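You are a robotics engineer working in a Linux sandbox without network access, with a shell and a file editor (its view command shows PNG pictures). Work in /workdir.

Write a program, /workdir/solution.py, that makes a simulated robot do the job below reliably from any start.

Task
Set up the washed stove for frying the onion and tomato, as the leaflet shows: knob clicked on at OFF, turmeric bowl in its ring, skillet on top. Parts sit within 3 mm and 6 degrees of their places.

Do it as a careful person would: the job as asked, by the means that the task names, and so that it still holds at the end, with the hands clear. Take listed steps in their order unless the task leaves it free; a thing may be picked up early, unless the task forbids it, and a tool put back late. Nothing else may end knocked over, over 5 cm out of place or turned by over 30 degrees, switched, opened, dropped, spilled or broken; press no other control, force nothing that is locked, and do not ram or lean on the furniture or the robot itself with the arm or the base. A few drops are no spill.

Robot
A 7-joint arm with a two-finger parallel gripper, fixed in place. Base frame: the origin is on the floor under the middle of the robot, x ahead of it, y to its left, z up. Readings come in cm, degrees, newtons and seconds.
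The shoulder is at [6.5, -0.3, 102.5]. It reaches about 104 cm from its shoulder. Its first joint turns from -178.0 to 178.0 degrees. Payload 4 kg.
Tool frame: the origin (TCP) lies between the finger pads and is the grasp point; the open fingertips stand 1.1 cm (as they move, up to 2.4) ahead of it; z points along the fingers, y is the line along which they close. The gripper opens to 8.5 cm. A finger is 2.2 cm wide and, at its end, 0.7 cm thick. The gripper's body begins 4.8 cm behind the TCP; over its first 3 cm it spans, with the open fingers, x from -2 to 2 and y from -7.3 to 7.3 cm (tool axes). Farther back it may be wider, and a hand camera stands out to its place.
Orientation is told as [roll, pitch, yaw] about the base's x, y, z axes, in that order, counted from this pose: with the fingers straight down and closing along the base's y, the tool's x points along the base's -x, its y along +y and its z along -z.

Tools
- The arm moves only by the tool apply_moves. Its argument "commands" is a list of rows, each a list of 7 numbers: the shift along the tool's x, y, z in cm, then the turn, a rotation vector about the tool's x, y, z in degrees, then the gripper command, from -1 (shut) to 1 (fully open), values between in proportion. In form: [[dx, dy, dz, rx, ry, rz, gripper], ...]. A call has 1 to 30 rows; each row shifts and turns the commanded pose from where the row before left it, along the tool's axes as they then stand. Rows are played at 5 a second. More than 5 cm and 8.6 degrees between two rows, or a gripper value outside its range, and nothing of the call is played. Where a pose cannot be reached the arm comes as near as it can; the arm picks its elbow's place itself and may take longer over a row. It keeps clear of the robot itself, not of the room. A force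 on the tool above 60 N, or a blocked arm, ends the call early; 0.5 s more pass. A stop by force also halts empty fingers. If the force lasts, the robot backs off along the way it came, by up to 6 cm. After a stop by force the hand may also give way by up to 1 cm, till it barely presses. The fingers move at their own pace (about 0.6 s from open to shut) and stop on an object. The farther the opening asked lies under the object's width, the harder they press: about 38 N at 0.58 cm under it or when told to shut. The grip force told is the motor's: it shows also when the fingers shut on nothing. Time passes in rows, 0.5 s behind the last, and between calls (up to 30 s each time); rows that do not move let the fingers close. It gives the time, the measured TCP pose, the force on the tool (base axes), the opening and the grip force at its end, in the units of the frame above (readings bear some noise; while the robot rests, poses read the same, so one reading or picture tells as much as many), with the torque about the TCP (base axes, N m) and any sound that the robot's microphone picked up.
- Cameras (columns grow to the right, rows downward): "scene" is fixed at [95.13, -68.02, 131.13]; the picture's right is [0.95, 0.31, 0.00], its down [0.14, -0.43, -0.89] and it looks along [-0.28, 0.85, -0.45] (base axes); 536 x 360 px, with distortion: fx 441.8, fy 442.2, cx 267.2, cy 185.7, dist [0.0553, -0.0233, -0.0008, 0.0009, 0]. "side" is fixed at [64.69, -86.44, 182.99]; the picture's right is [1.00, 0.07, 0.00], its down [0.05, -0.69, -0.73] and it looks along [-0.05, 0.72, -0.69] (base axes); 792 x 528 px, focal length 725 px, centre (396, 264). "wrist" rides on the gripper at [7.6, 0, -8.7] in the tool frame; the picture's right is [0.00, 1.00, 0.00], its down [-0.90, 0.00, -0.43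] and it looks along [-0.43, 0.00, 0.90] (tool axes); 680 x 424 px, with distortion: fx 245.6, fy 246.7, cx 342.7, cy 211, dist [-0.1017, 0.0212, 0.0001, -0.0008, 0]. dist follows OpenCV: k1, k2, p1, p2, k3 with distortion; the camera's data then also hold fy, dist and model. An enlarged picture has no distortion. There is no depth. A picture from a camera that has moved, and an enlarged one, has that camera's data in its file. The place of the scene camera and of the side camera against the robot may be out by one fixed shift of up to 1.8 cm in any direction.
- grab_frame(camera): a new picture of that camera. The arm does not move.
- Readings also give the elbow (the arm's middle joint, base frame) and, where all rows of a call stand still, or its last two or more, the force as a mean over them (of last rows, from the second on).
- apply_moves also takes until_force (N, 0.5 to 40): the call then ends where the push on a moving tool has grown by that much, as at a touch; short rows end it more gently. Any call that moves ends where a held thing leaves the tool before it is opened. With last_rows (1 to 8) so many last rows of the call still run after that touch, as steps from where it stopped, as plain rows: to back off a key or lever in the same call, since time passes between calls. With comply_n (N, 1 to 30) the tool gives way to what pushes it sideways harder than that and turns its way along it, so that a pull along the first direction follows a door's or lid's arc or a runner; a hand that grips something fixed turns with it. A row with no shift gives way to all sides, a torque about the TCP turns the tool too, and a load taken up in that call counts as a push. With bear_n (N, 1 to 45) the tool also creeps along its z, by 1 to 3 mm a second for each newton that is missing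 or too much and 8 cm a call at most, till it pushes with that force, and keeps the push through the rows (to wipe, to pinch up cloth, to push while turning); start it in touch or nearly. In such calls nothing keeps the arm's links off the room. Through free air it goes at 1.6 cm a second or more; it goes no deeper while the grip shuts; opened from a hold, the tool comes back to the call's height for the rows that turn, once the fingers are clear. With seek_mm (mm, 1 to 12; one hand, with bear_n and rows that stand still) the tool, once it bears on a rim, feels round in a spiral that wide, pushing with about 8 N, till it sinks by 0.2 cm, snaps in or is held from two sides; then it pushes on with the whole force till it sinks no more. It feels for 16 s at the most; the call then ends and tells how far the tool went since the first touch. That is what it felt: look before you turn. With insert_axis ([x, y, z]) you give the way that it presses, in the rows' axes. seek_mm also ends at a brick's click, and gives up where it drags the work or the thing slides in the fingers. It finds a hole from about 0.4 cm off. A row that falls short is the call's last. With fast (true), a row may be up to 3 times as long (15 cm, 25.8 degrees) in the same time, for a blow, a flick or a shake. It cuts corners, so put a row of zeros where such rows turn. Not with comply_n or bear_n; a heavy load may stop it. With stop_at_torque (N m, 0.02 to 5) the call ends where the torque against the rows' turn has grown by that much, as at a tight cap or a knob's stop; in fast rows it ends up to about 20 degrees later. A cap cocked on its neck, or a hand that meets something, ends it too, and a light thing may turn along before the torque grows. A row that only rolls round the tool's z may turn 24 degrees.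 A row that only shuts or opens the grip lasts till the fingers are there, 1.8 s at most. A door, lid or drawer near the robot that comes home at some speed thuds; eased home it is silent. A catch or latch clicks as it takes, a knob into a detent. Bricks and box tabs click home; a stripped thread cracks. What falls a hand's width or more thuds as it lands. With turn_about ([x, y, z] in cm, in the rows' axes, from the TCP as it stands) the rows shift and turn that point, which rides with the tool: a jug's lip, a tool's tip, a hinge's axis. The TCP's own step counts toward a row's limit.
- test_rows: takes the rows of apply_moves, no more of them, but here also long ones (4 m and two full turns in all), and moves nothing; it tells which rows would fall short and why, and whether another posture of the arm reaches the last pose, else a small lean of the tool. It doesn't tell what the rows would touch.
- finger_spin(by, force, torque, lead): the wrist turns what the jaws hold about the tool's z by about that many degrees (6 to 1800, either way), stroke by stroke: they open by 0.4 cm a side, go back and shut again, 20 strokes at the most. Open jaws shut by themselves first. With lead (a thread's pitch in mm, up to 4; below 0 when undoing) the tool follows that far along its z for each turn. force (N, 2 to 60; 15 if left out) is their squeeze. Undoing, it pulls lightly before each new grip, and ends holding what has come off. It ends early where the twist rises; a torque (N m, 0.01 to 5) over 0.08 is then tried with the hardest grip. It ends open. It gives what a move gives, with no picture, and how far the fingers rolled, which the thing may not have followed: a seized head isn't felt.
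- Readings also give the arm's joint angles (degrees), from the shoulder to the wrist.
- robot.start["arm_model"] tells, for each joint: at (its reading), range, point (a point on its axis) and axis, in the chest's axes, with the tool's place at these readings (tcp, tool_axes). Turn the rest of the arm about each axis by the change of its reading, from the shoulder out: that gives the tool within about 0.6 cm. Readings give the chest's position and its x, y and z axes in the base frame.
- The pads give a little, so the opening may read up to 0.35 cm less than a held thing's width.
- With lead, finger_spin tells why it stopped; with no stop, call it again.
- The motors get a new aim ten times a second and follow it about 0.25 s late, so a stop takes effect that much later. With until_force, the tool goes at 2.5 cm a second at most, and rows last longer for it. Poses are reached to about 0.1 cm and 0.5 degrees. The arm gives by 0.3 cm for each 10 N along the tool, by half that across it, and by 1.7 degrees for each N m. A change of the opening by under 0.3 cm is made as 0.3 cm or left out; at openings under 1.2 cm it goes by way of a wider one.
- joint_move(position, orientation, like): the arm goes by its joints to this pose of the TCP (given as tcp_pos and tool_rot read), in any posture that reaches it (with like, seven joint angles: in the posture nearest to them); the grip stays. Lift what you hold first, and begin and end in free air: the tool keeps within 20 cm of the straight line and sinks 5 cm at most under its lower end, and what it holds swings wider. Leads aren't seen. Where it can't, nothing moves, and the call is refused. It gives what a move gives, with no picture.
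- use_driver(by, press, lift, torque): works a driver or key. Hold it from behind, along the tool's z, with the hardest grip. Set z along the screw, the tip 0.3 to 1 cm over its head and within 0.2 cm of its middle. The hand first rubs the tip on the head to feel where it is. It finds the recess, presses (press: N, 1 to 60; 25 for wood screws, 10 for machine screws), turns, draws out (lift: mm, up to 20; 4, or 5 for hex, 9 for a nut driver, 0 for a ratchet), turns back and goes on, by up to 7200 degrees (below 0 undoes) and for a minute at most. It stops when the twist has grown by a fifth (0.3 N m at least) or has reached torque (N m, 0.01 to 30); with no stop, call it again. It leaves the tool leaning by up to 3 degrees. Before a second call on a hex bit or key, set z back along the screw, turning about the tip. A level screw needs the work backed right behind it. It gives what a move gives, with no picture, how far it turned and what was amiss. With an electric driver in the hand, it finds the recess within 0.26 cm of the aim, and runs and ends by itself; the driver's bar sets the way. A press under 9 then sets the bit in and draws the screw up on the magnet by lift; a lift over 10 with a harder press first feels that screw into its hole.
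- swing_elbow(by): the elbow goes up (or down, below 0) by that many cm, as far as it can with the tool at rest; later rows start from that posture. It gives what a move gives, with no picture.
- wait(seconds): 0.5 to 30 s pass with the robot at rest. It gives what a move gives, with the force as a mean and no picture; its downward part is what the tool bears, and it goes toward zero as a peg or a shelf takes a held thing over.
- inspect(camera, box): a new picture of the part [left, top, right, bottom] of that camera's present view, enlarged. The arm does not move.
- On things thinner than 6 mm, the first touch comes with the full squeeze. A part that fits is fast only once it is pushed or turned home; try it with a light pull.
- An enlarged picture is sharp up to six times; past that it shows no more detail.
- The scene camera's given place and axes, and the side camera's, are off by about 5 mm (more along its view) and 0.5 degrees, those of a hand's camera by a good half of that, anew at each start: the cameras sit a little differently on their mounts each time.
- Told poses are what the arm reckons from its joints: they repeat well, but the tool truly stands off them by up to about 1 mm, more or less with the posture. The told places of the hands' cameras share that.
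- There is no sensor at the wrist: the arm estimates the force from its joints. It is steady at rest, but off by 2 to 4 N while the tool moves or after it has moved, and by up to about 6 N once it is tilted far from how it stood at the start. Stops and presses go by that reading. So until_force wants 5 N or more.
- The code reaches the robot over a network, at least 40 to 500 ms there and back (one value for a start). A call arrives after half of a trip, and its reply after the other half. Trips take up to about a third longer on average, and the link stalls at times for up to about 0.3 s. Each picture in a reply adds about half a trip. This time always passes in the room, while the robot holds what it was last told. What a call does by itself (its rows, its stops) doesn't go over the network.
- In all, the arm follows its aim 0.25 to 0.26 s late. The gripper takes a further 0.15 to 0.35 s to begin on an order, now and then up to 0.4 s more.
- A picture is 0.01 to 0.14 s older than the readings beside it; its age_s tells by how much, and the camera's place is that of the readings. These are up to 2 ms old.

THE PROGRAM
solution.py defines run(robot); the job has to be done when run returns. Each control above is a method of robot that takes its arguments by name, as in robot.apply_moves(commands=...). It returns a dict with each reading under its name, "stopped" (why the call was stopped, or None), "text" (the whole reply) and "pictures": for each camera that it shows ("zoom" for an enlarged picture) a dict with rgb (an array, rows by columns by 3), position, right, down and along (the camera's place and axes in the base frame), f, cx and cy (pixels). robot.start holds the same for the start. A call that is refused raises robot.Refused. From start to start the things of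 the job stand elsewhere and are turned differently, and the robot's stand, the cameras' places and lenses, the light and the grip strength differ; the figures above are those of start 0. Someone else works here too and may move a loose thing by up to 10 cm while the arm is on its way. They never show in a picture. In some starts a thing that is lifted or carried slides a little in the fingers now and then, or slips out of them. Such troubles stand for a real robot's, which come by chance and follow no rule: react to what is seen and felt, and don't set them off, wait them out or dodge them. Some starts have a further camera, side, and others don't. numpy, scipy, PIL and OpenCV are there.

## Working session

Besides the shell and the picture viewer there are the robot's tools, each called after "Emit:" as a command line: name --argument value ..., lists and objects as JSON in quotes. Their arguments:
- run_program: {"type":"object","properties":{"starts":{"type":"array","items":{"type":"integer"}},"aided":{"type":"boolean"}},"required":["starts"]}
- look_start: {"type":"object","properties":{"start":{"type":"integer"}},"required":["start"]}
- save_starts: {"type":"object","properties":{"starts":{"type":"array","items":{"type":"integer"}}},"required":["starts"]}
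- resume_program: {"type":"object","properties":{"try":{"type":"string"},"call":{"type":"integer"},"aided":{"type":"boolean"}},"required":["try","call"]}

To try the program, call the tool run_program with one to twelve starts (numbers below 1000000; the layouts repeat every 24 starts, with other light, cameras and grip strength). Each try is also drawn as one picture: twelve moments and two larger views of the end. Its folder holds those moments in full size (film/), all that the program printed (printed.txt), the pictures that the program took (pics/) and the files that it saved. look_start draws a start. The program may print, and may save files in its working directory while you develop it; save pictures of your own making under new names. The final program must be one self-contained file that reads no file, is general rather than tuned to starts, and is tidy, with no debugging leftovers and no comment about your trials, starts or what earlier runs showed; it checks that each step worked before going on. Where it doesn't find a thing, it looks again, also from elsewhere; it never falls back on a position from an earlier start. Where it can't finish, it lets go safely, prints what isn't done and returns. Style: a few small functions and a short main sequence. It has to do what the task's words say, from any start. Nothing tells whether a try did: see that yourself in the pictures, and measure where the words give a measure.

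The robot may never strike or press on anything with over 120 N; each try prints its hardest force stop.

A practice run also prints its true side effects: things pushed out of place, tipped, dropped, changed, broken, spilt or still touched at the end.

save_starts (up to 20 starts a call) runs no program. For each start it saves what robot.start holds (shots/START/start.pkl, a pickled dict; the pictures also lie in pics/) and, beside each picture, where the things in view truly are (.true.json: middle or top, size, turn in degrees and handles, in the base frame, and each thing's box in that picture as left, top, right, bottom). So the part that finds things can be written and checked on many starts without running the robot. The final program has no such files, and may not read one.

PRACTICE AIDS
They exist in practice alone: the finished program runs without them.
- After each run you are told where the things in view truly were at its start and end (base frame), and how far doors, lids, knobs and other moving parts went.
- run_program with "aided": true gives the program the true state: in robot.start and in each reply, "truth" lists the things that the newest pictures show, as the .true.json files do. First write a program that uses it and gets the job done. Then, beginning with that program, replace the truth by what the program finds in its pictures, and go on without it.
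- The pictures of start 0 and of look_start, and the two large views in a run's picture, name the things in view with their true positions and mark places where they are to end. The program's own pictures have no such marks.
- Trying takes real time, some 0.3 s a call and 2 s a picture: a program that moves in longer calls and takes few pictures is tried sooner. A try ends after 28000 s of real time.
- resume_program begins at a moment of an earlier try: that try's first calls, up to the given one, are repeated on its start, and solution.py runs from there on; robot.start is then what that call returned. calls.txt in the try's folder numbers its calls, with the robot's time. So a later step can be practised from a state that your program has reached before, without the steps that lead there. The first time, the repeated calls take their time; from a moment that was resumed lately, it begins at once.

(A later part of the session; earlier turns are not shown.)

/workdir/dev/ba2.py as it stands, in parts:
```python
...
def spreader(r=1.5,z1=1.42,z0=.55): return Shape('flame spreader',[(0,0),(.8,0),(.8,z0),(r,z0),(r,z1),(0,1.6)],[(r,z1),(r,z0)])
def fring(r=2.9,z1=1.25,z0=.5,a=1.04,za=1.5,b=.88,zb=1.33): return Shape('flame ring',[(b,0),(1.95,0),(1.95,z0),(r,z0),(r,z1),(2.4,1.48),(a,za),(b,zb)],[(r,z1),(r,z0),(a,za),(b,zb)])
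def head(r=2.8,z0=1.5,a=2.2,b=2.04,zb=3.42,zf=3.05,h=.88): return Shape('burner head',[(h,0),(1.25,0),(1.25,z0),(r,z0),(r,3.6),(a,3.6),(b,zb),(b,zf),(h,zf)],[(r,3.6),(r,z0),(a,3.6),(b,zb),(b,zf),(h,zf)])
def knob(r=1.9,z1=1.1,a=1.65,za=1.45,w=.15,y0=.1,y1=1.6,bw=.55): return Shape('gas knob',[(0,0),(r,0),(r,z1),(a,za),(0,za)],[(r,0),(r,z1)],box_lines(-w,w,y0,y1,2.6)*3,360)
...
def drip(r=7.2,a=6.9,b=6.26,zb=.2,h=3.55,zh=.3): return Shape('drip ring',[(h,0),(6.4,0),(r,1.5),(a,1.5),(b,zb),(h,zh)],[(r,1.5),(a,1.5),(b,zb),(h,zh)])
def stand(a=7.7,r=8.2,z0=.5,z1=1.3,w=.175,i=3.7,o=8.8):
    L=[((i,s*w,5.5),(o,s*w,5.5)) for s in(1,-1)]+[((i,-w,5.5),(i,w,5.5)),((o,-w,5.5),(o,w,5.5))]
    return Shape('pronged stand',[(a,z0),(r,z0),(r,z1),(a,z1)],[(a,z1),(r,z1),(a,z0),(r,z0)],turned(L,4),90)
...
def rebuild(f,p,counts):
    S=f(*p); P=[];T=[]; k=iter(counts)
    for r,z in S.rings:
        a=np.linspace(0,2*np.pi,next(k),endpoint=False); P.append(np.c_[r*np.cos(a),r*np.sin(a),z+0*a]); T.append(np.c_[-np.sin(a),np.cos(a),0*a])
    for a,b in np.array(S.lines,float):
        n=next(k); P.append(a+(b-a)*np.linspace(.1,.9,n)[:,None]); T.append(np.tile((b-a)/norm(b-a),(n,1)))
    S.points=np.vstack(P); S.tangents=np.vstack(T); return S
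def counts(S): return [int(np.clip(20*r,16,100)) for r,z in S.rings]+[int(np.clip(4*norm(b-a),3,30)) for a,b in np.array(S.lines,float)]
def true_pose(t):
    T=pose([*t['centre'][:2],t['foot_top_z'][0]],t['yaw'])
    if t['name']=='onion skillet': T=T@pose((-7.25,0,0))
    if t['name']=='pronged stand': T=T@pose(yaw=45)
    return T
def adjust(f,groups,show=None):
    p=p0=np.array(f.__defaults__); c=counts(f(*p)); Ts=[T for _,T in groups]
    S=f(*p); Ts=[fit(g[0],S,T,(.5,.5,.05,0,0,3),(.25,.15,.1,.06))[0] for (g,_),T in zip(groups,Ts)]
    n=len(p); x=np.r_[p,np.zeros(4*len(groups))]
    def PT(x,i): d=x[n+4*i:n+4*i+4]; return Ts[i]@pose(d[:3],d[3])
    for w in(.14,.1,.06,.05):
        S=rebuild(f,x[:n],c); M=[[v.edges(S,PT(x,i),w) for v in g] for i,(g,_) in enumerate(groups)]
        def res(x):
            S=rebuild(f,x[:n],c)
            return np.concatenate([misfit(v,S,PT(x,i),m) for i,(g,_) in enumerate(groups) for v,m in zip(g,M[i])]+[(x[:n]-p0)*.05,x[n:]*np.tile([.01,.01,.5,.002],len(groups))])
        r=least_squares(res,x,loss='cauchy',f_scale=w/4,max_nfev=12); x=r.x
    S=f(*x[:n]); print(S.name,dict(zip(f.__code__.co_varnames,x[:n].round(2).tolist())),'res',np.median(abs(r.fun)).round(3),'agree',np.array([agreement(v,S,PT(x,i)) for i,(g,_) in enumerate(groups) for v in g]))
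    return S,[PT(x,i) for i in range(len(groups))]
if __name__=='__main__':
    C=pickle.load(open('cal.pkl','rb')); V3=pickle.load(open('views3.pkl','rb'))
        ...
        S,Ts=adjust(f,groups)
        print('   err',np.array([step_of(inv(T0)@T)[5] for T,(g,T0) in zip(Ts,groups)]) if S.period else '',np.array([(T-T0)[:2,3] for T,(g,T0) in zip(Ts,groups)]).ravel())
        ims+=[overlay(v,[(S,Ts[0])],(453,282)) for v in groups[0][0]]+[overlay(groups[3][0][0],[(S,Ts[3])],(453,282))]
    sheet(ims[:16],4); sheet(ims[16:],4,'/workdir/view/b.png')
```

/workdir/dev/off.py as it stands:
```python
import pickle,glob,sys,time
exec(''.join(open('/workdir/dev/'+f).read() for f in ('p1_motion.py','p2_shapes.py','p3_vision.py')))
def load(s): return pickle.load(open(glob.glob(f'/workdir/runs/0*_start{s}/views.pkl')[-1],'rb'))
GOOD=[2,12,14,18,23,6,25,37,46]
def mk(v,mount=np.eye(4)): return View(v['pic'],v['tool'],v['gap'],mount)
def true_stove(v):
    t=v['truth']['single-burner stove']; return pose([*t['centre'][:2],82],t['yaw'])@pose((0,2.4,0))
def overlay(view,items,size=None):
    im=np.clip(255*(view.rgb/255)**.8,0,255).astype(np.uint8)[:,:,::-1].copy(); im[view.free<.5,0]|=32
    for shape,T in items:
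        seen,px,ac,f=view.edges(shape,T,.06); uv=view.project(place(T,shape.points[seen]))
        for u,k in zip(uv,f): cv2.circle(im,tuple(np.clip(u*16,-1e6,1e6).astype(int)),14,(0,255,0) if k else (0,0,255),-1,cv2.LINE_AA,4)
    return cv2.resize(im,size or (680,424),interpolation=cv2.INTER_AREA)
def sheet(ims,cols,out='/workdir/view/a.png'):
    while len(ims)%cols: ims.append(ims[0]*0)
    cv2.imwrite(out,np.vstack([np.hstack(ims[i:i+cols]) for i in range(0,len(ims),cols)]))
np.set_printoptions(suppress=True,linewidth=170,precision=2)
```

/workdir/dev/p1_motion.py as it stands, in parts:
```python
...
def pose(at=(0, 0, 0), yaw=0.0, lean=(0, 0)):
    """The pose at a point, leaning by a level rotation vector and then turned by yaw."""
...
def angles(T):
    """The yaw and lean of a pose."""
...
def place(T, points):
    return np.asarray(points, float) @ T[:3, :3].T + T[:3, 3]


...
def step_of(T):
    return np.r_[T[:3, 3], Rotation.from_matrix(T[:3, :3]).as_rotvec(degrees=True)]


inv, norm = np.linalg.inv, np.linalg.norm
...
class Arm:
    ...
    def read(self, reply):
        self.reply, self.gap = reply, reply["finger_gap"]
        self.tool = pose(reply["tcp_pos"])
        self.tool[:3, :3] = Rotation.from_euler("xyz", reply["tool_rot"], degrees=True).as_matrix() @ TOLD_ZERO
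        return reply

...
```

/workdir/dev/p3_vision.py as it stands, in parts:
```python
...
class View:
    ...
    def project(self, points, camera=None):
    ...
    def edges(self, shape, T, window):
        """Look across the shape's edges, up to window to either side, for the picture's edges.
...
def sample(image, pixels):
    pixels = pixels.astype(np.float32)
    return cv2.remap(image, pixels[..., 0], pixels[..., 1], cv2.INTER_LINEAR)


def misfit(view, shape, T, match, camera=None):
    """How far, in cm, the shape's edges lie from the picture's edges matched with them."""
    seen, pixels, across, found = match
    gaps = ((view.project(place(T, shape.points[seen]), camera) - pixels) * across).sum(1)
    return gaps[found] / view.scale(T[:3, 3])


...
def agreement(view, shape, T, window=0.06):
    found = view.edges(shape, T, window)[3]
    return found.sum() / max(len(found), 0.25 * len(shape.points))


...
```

View /workdir/view/a.png

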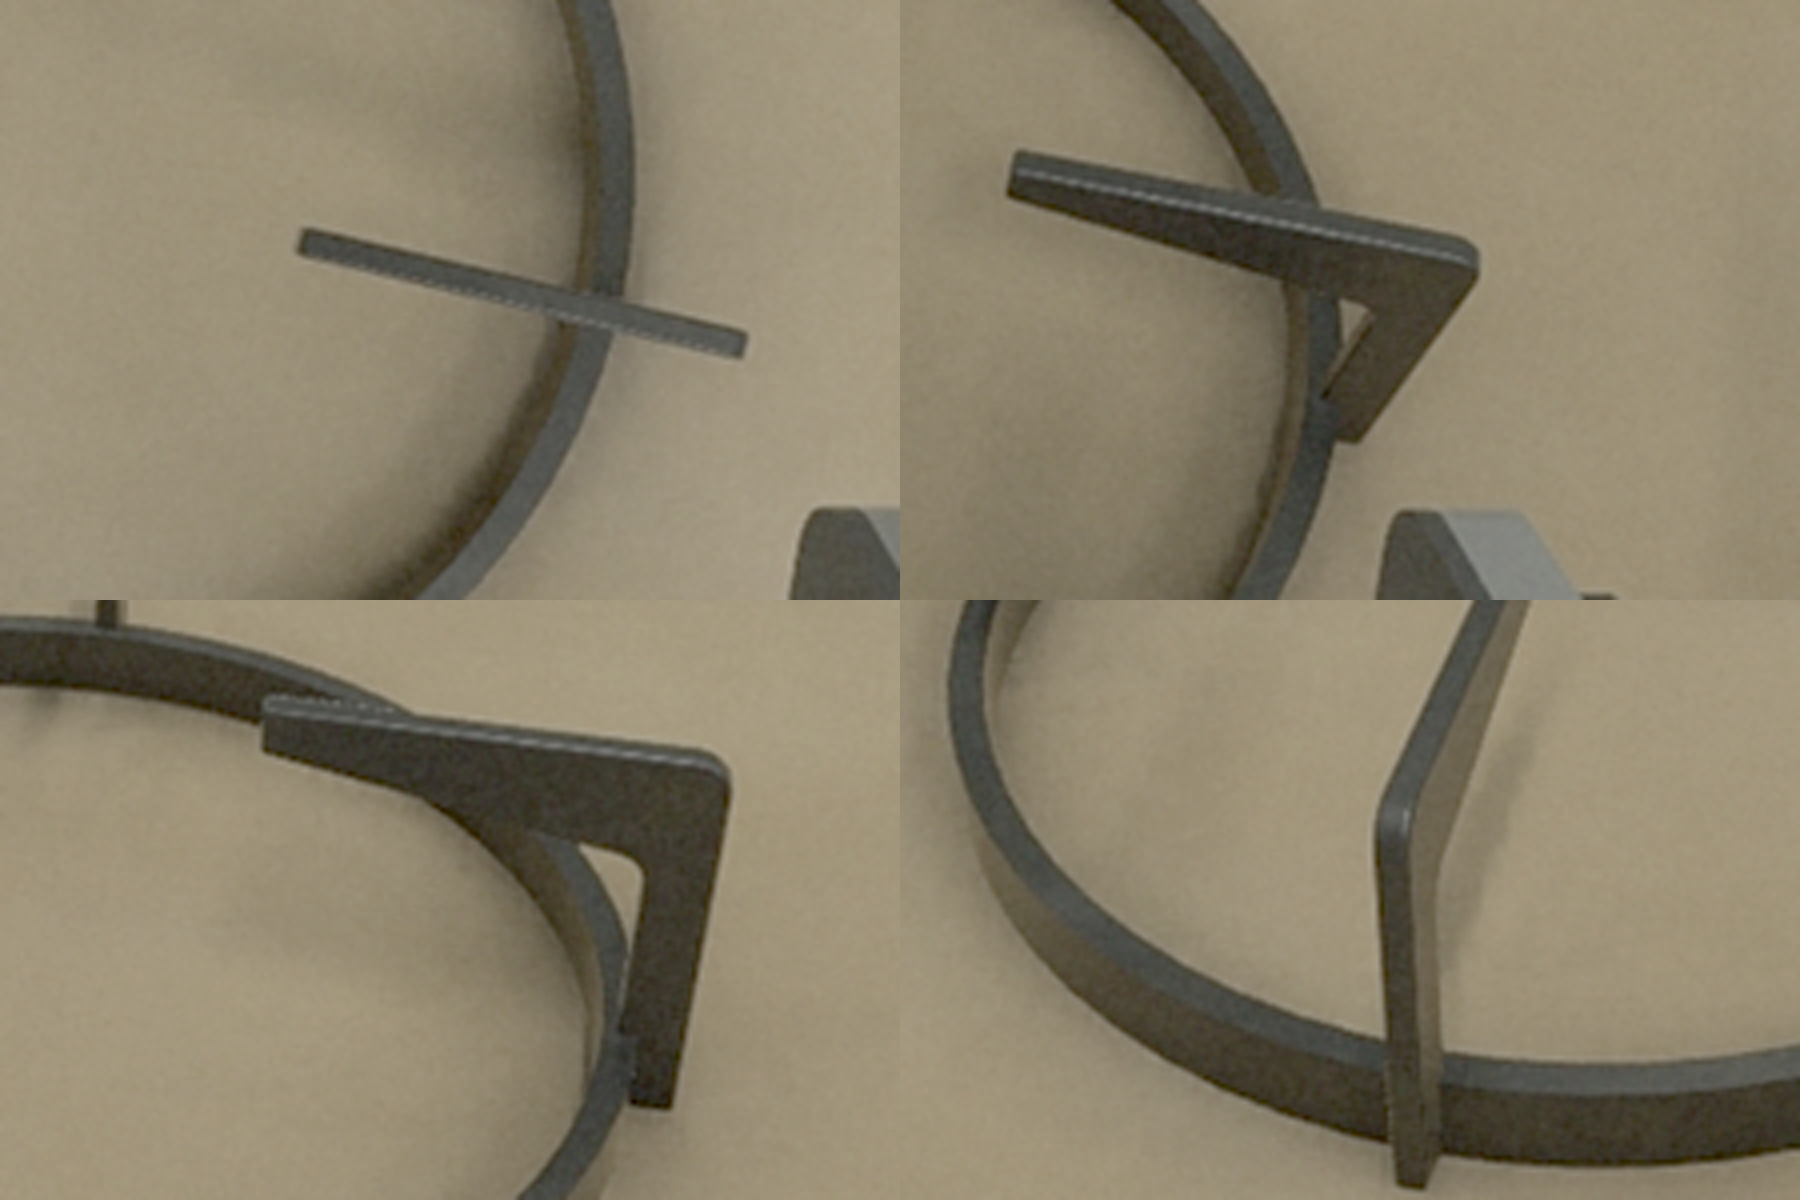

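```bash
cd /workdir/dev; python3 - <<'E'
s=open('ba2.py').read()
s=s.replace("def stand(a=7.7,r=8.2,z0=.5,z1=1.3,w=.175,i=3.7,o=8.8):","def stand(a=8.28,r=8.8,z0=0.,z1=1.2,w=.18,i=3.9,o=9.3):")
s=s.replace("def head(r=2.8,z0=1.5","def head(r=2.8,z0=2.")
s=s.replace("def fring(r=2.9,z1=1.25,z0=.5,a=1.04,za=1.5,b=.88,zb=1.33)","def fring(r=2.9,z1=1.25,z0=.5,a=1.04,za=1.5,b=.88,zb=1.33)")
i=s.index('def adjust'); j=s.index("if __name__")
s=s[:i]+'''def adjust(f,groups,free=.08,first=(.3,.2,.15,.1,.06)):
    p=p0=np.array(f.__defaults__); c=counts(f(*p)); S=f(*p)
    vs=[(v,T) for g,T in groups for v in g]
    Ts=[fit(v,S,T,(.5,.5,.05,0,0,3),first)[0] for v,T in vs]
    n=len(p); x=np.r_[p,np.zeros(4*len(vs))]
    def PT(x,i): d=x[n+4*i:n+4*i+4]; return Ts[i]@pose(d[:3],d[3])
    for w in(.14,.1,.06,.05):
        S=rebuild(f,x[:n],c); M=[v.edges(S,PT(x,i),w) for i,(v,_) in enumerate(vs)]
        def res(x):
            S=rebuild(f,x[:n],c)
            return np.concatenate([misfit(v,S,PT(x,i),M[i]) for i,(v,_) in enumerate(vs)]+[(x[:n]-p0)*.1,x[n:]*np.tile([.01,.01,.5,.002],len(vs))])
        r=least_squares(res,x,loss='cauchy',f_scale=w/4,max_nfev=12); x=r.x
    S=f(*x[:n]); print(S.name,dict(zip(f.__code__.co_varnames,x[:n].round(2).tolist())),'res',np.median(abs(r.fun)).round(3),'agree',np.array([agreement(v,S,PT(x,i)) for i,(v,_) in enumerate(vs)]))
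    return S,[PT(x,i) for i in range(len(vs))]
'''+s[j:]
s=s.replace("""        print('   err',np.array([step_of(inv(T0)@T)[5] for T,(g,T0) in zip(Ts,groups)]) if S.period else '',np.array([(T-T0)[:2,3] for T,(g,T0) in zip(Ts,groups)]).ravel())
        ims+=[overlay(v,[(S,Ts[0])],(453,282)) for v in groups[0][0]]+[overlay(groups[3][0][0],[(S,Ts[3])],(453,282))]""","""        print('   err',np.array([(T-groups[0][1])[:3,3] for T in Ts[:3]]).ravel())
        ims+=[overlay(v,[(S,T)],(453,282)) for v,T in zip(groups[0][0],Ts)]+[overlay(groups[3][0][0],[(S,Ts[5])],(453,282))]""")
open('ba2.py','w').write(s)
E
time python3 ba2.py
```

```text
[ 0.14  0.09 -0.07  0.1   0.13 -0.16]
flame spreader {'r': 1.5, 'z1': 1.36, 'z0': 0.57} res 0.002 agree [1.   0.95 0.93 1.   1.   1.   1.   1.   1.   1.   1.   1.  ]
   err [ 0.11  0.23 -0.02  0.2   0.21 -0.03  0.18  0.2  -0.02]
flame ring {'r': 2.9, 'z1': 1.29, 'z0': 0.51, 'a': 1.05, 'za': 1.5, 'b': 0.86, 'zb': 1.2} res 0.002 agree [0.99 0.92 0.92 0.97 0.99 1.   0.99 1.   0.98 0.99 1.   0.98]
   err [ 0.11  0.21 -0.    0.16  0.24 -0.01  0.16  0.23 -0.02]
burner head {'r': 2.81, 'z0': 1.89, 'a': 2.2, 'b': 2.05, 'zb': 3.45, 'zf': 3.0, 'h': 0.89} res 0.003 agree [0.94 0.91 0.84 0.84 0.94 0.9  0.88 0.93 0.93 0.97 0.89 0.88]
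   err [ 0.04  0.08 -0.05  0.12  0.13 -0.06  0.15  0.17 -0.02]
gas knob {'r': 1.91, 'z1': 0.91, 'a': 1.65, 'za': 1.45, 'w': 0.16, 'y0': 0.05, 'y1': 1.57, 'bw': 0.55} res 0.003 agree [0.99 0.93 0.89 0.98 0.99 0.99 0.99 0.98 1.   1.   0.99 0.99]
   err [ 0.05  0.11 -0.03  0.16  0.23  0.    0.14  0.12  0.11]
pronged stand {'a': 8.27, 'r': 8.76, 'z0': 0.25, 'z1': 1.28, 'w': 0.18, 'i': 3.82, 'o': 9.22} res 0.01 agree [0.86 0.87 0.82 0.8  0.81 0.88 0.83 0.79 0.85 0.88 0.81 0.88]
   err [-0.11  0.16 -0.01  0.04  0.13  0.01  0.04  0.08 -0.04]
turmeric bowl {'r': 2.93, 'a': 2.67, 'b': 2.15, 'zb': 0.25} res 0.003 agree [0.99 0.97 0.96 0.99 1.   0.97 0.99 0.98 0.99 0.96 1.   0.98]
   err [-0.06  0.14 -0.04  0.03 -0.   -0.12  0.07  0.1  -0.05]
drip ring {'r': 7.2, 'a': 6.91, 'b': 6.24, 'zb': 0.11, 'h': 3.49, 'zh': 0.32} res 0.006 agree [0.93 0.84 0.91 0.89 0.93 0.95 0.9  0.94 0.91 0.93 0.91 0.95]
   err [-0.05  0.15 -0.03  0.09  0.11 -0.06  0.07  0.08 -0.01]
onion skillet {'r': 10.03, 'a': 9.54, 'z': 3.89, 'w': 1.3, 'x0': 13.01, 'x1': 24.0, 'z0': 3.16, 'z1': 4.69} res 0.009 agree [0.8  0.79 0.92 0.96 0.99 0.98 0.98 0.99 0.79 1.   1.   0.98]
   err [0.05 0.22 0.12 0.12 0.17 0.12 0.22 0.16 0.11]
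real	0m28.187s
user	0m47.629s
sys	0m0.248s
```

View /workdir/view/b.png

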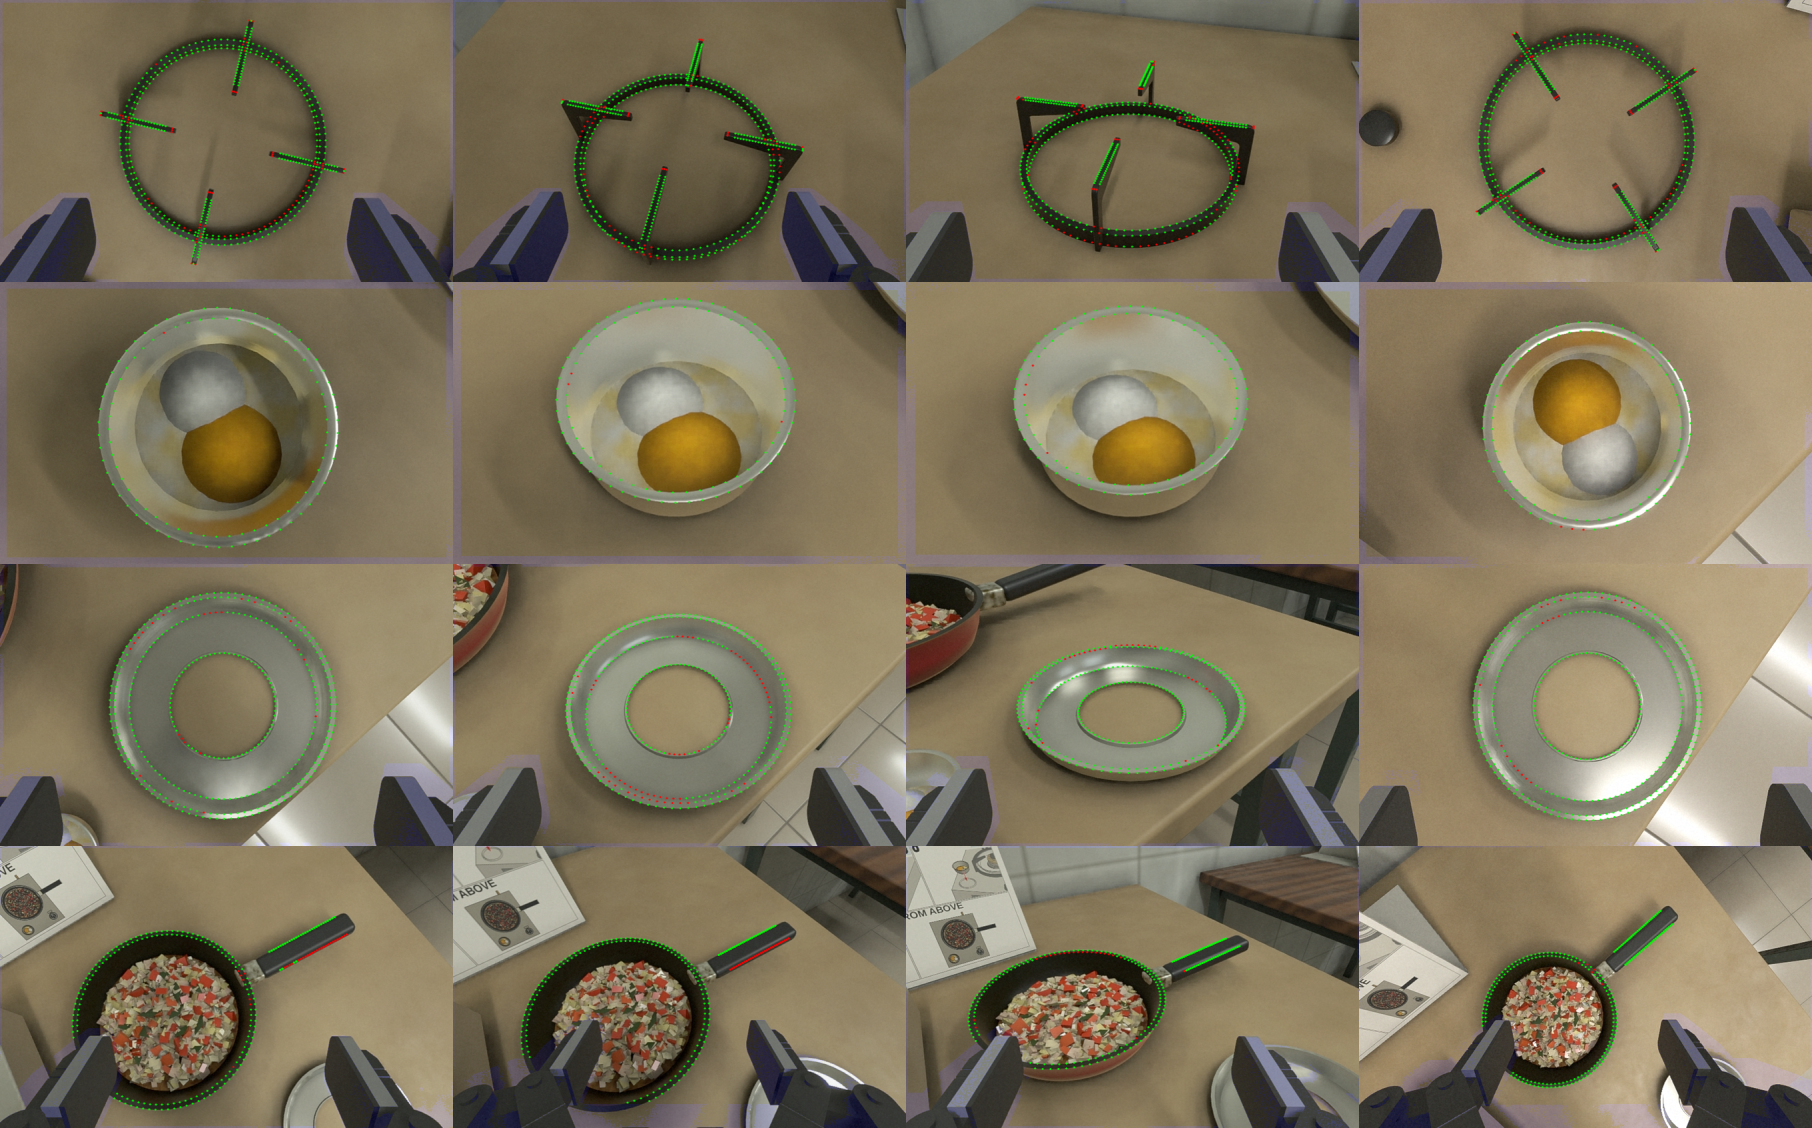

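```bash
cd /workdir/dev; cat > t6.py <<'E'
from ba2 import *
C=pickle.load(open('cal.pkl','rb'))
R={'flame spreader':(0.9,1.55),'flame ring':(1.35,1.5),'burner head':(2.5,3.6),'gas knob':(1.3,1.45),'pronged stand':(8.5,1.2),'turmeric bowl':(2.8,2.6),'drip ring':(5,.1),'onion skillet':(9.75,4),'food':(5,1.5),'heap':(.6,.8),'stove':(10,0)}
out={k:[] for k in R}
def tint(c): c=np.log(c+3); return np.stack([c.mean(-1),c[...,0]-c[...,2],c[...,1]-(c[...,0]+c[...,2])/2],-1)
a=np.linspace(0,6.28,40); circ=np.c_[np.cos(a),np.sin(a),0*a]
for s in GOOD:
    V=load(s); m,S=C[s]; w=mk(V[1],m)
    x,y=np.meshgrid(np.r_[-36:-16:2,16:36:2],np.r_[-16:8:2]); P=place(S,np.stack([x,y,0*x-8],-1))
    tab=np.median(sample(w.rgb,w.project(P)).reshape(-1,3),0); print(s,tab,tint(tab))
    for n,(r,z) in R.items():
        nn={'food':'onion skillet','heap':'turmeric bowl','stove':'single-burner stove'}.get(n,n)
        for v in V:
            if v['name'] in('left','right','near '+nn):
                T=true_pose(v['truth'][nn]) if n!='stove' else S; w=mk(v,m); px=w.project(place(T,circ*r+[0,0,z]))[None]
                f=sample(w.free,px)[0]>.5
                if f.mean()>.8: out[n].append(np.median(tint(sample(w.rgb,px)[0][f]),0)-tint(tab))
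for n,o in out.items(): o=np.array(o); print(n,len(o),np.median(o,0),o.min(0),o.max(0))
E
python3 t6.py
```

```text
2 [93.92 79.43 55.39] [4.35 0.51 0.09]
12 [143.15 116.91  86.46] [4.76 0.49 0.05]
14 [125.95 104.43  72.88] [4.62 0.53 0.08]
18 [126.24 101.82  71.39] [4.61 0.55 0.07]
23 [104.07  83.3   58.37] [4.42 0.56 0.06]
6 [134.93 115.36  84.34] [4.72 0.46 0.08]
25 [106.04  91.01  66.1 ] [4.49 0.46 0.08]
37 [100.58  84.05  58.08] [4.41 0.53 0.09]
46 [142.14 108.2   73.28] [4.67 0.64 0.06]
flame spreader 19 [-1.09 -0.4  -0.03] [-1.26 -0.44 -0.05] [-0.81 -0.35 -0.01]
flame ring 17 [-0.45  0.74  0.26] [-0.54  0.71  0.24] [-0.04  0.81  0.29]
burner head 16 [-0.24 -0.36 -0.03] [-0.48 -0.39 -0.04] [-0.07 -0.32 -0.01]
gas knob 18 [-1.23 -0.41 -0.04] [-1.63 -0.45 -0.05] [-0.94 -0.26 -0.01]
pronged stand 18 [-1.15 -0.27 -0.01] [-1.59 -0.42 -0.05] [-0.93 -0.07  0.01]
turmeric bowl 18 [ 0.25 -0.32 -0.03] [-0.   -0.39 -0.05] [ 0.42 -0.21 -0.02]
drip ring 18 [ 0.19 -0.37 -0.03] [ 0.06 -0.43 -0.04] [ 0.27 -0.33 -0.02]
onion skillet 18 [-1.11 -0.14  0.03] [-1.23 -0.29  0.  ] [-0.87 -0.03  0.05]
food 18 [-0.    0.04 -0.06] [-0.22 -0.02 -0.09] [ 0.18  0.19 -0.02]
heap 19 [-0.16  1.    0.34] [-0.54  0.05 -0.01] [0.11 1.57 0.56]
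stove 18 [ 0.17 -0.33 -0.02] [ 0.08 -0.36 -0.02] [ 0.26 -0.31 -0.01]
```

```bash
cd /workdir/dev; cat > lay.py <<'E'
from ba2 import *
import json
def layout(s):
    tr={}
    for f in glob.glob(f'/workdir/shots/{s}/pics/*.true.json'):
        j=json.load(open(f))
        for t in (j if isinstance(j,list) else j['things']): tr[t['name']]=t
    st=pickle.load(open(f'/workdir/shots/{s}/start.pkl','rb'))
    return tr,st
if __name__=='__main__':
  for s in range(24):
    tr,st=layout(s); S=true_stove({'truth':tr}); sh=np.add(st["chest position"], st["arm_model"]["point"][1])
    o=f'{s:2d} sh{sh.round(0)} r{norm(S[:2,3]-sh[:2]):.0f} b{np.degrees(np.arctan2(S[1,3],S[0,3]-6.5)):.0f} y{angles(S)[0]:.0f} |'
    for n in ['burner head','flame ring','flame spreader','gas knob','pronged stand','turmeric bowl','drip ring','onion skillet']:
        if n not in tr: o+=' -- '; continue
        T=true_pose(tr[n]); p=place(inv(S),T[:3,3]); o+=f' {p[0]:4.0f},{p[1]:3.0f} r{norm(T[:2,3]-sh[:2]):.0f}'
    print(o, [k for k in tr if 'leaf' in k or 'sheet' in k])
  print(st['arm_model']['range'], tr.keys())
E
python3 lay.py
```

```text
 0 sh[  6.  -0. 102.] r62 b31 y-45 |  -19,-17 r43  -30,-16 r47  -43,-19 r50  -45,  6 r73  -29,  2 r64   21,-13 r60   41,-15 r72   29,  8 r81 []
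 1 sh[  6.  -0. 102.] r72 b29 y-45 |  -21,-15 r54  -36,-11 r61  -30,-19 r51  -52,-12 r66  -29,  4 r74   23,-12 r72   42,-16 r82   31,  5 r91 []
 2 sh[  6.  -0. 102.] r69 b43 y-44 |  -16,-25 r46  -30,-19 r57  -40,-20 r62  -45,-10 r72  -27,  1 r74   24,-15 r61   38,-17 r67   31,  4 r81 []
 3 sh[  7.  -0. 102.] r72 b37 y-44 |  -23,-10 r62  -27,-21 r53  -17,-23 r49  -43, -7 r71  -34, 10 r84   24,-19 r63   38,-19 r72   27,  2 r83 []
 4 sh[  7.  -0. 102.] r67 b27 y-46 |  -19,-19 r45  -32,-23 r43  -28,-13 r52  -48, -1 r69  -28,  0 r65   19,-22 r58   39,-20 r74   27,  6 r84 []
 5 sh[  6.  -0. 102.] r62 b35 y-45 |  -19,-17 r45  -30,-15 r50  -39,-17 r52  -40, -9 r60  -27,  8 r71   20,-15 r55   36,-14 r66   31,  8 r81 []
 6 sh[  6.  -0. 102.] r66 b36 y-45 |  -45,-23 r55  -32,-16 r54  -44, -7 r67  -45, 13 r86  -26,  5 r72   23, -9 r66   40,-15 r72   27,  8 r82 []
 7 sh[  6.  -0. 102.] r66 b27 y-43 |  -20,-20 r42  -30,-12 r50  -49,-15 r53  -46,  5 r71  -26,  5 r67   18,-22 r57   34,-19 r72   30,  4 r85 []
 8 sh[  6.  -0. 102.] r67 b23 y-44 |  -20,-15 r47  -29,-12 r50  -32,-18 r44  -46,  4 r69  -27,  8 r70   23,-12 r69   40,-18 r79   31,  4 r87 []
 9 sh[  6.  -1. 102.] r59 b30 y-44 |  -24,-12 r45  -38,-10 r52  -33,-22 r39  -47, -5 r60  -28,  5 r64   19,-12 r57   31,-17 r62   27,  6 r77 ['leaflet']
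10 sh[  6.  -0. 102.] r69 b28 y-45 |  -22,-18 r48  -37,-21 r48  -47,  0 r72  -38,  4 r73  -24, -3 r63   22, -7 r73   41,-14 r81   27,  8 r88 []
11 sh[  7.  -0. 102.] r60 b29 y-45 |  -43, -7 r57  -20, -9 r49  -50,-11 r58  -48,  2 r68  -30, 11 r70   20, -7 r62   37,-10 r71   27, 11 r81 []
12 sh[  7.   0. 102.] r64 b32 y-44 |  -19,-13 r49  -33,-20 r46  -47, -6 r63  -48,-18 r54  -27,  3 r65   26,-12 r65   41,-14 r74   35,  6 r85 []
13 sh[  6.  -1. 102.] r72 b28 y-45 |  -36,-19 r52  -18,-23 r45  -49, -3 r72  -27,-21 r48  -25,  2 r71   23,-14 r70   41,-16 r82   30,  5 r89 []
14 sh[  7.   0. 102.] r55 b30 y-36 |  -53, -6 r54  -33, -5 r47  -47, 14 r69  -42, -6 r48  -30, 15 r65   20,-20 r51   38,-21 r66   31,  7 r77 []
15 sh[  7.  -0. 102.] r60 b25 y-45 |  -20,-15 r41  -29,-12 r45  -41,-14 r47  -44, -7 r55  -28,  8 r65   20,-17 r57   35,-16 r69   26,  7 r79 []
16 sh[  6.  -1. 102.] r66 b30 y-45 |  -19, -7 r58  -31,-20 r47  -31, -9 r57  -39,-10 r59  -30, 12 r78   21,-10 r66   49,-13 r83   27, 10 r86 []
17 sh[  6.  -1. 102.] r61 b25 y-44 |  -29,-18 r40  -26, -9 r48  -40, -6 r55  -44,  6 r68  -26,  7 r64   20,-12 r61   39,-15 r74   31,  4 r81 []
18 sh[  6.  -0. 102.] r65 b38 y-39 |  -22,-15 r49  -35,-12 r55  -37, 21 r87  -40, -1 r67  -26,  6 r69   19,-13 r60   39,-19 r70   31,  5 r82 []
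19 sh[  7.   0. 102.] r63 b23 y-42 |  -20,-10 r47  -30,-12 r45  -50,  7 r68  -44, -4 r55  -26, 11 r67   26,-13 r68   42,-13 r81   28,  8 r85 []
20 sh[  6.   0. 102.] r65 b35 y-46 |  -22,-13 r53  -37,-15 r56  -18, -4 r61  -40, -4 r68  -28, 10 r77   20,-15 r58   39,-12 r72   31,  9 r84 []
21 sh[  6.  -0. 102.] r64 b32 y-45 |  -19,-18 r44  -29,-20 r45  -41,-12 r57  -49, -8 r64  -28,  4 r68   20,-19 r55   37,-18 r68   31,  5 r81 []
22 sh[  6.  -0. 102.] r70 b42 y-43 |  -22,-24 r49  -34,-22 r56  -35,-13 r64  -46,-12 r71  -27,  5 r77   26,-17 r62   45,-22 r70   28,  1 r79 []
23 sh[  6.  -0. 102.] r66 b22 y-45 |  -21,-18 r43  -33,-18 r44   -8,-23 r42  -43,-16 r48  -27,  4 r65   20,-12 r66   43,-18 r81   28,  6 r86 []
[[-175.0, 175.0], [-126.0, 126.0], [-175.0, 175.0], [2.0, 145.0], [-175.0, 175.0], [-117.0, 117.0], [-175.0, 175.0]] dict_keys(['single-burner stove', 'drip ring', 'burner head', 'flame ring', 'flame spreader', 'pronged stand', 'turmeric bowl', 'onion skillet', 'gas knob'])
```

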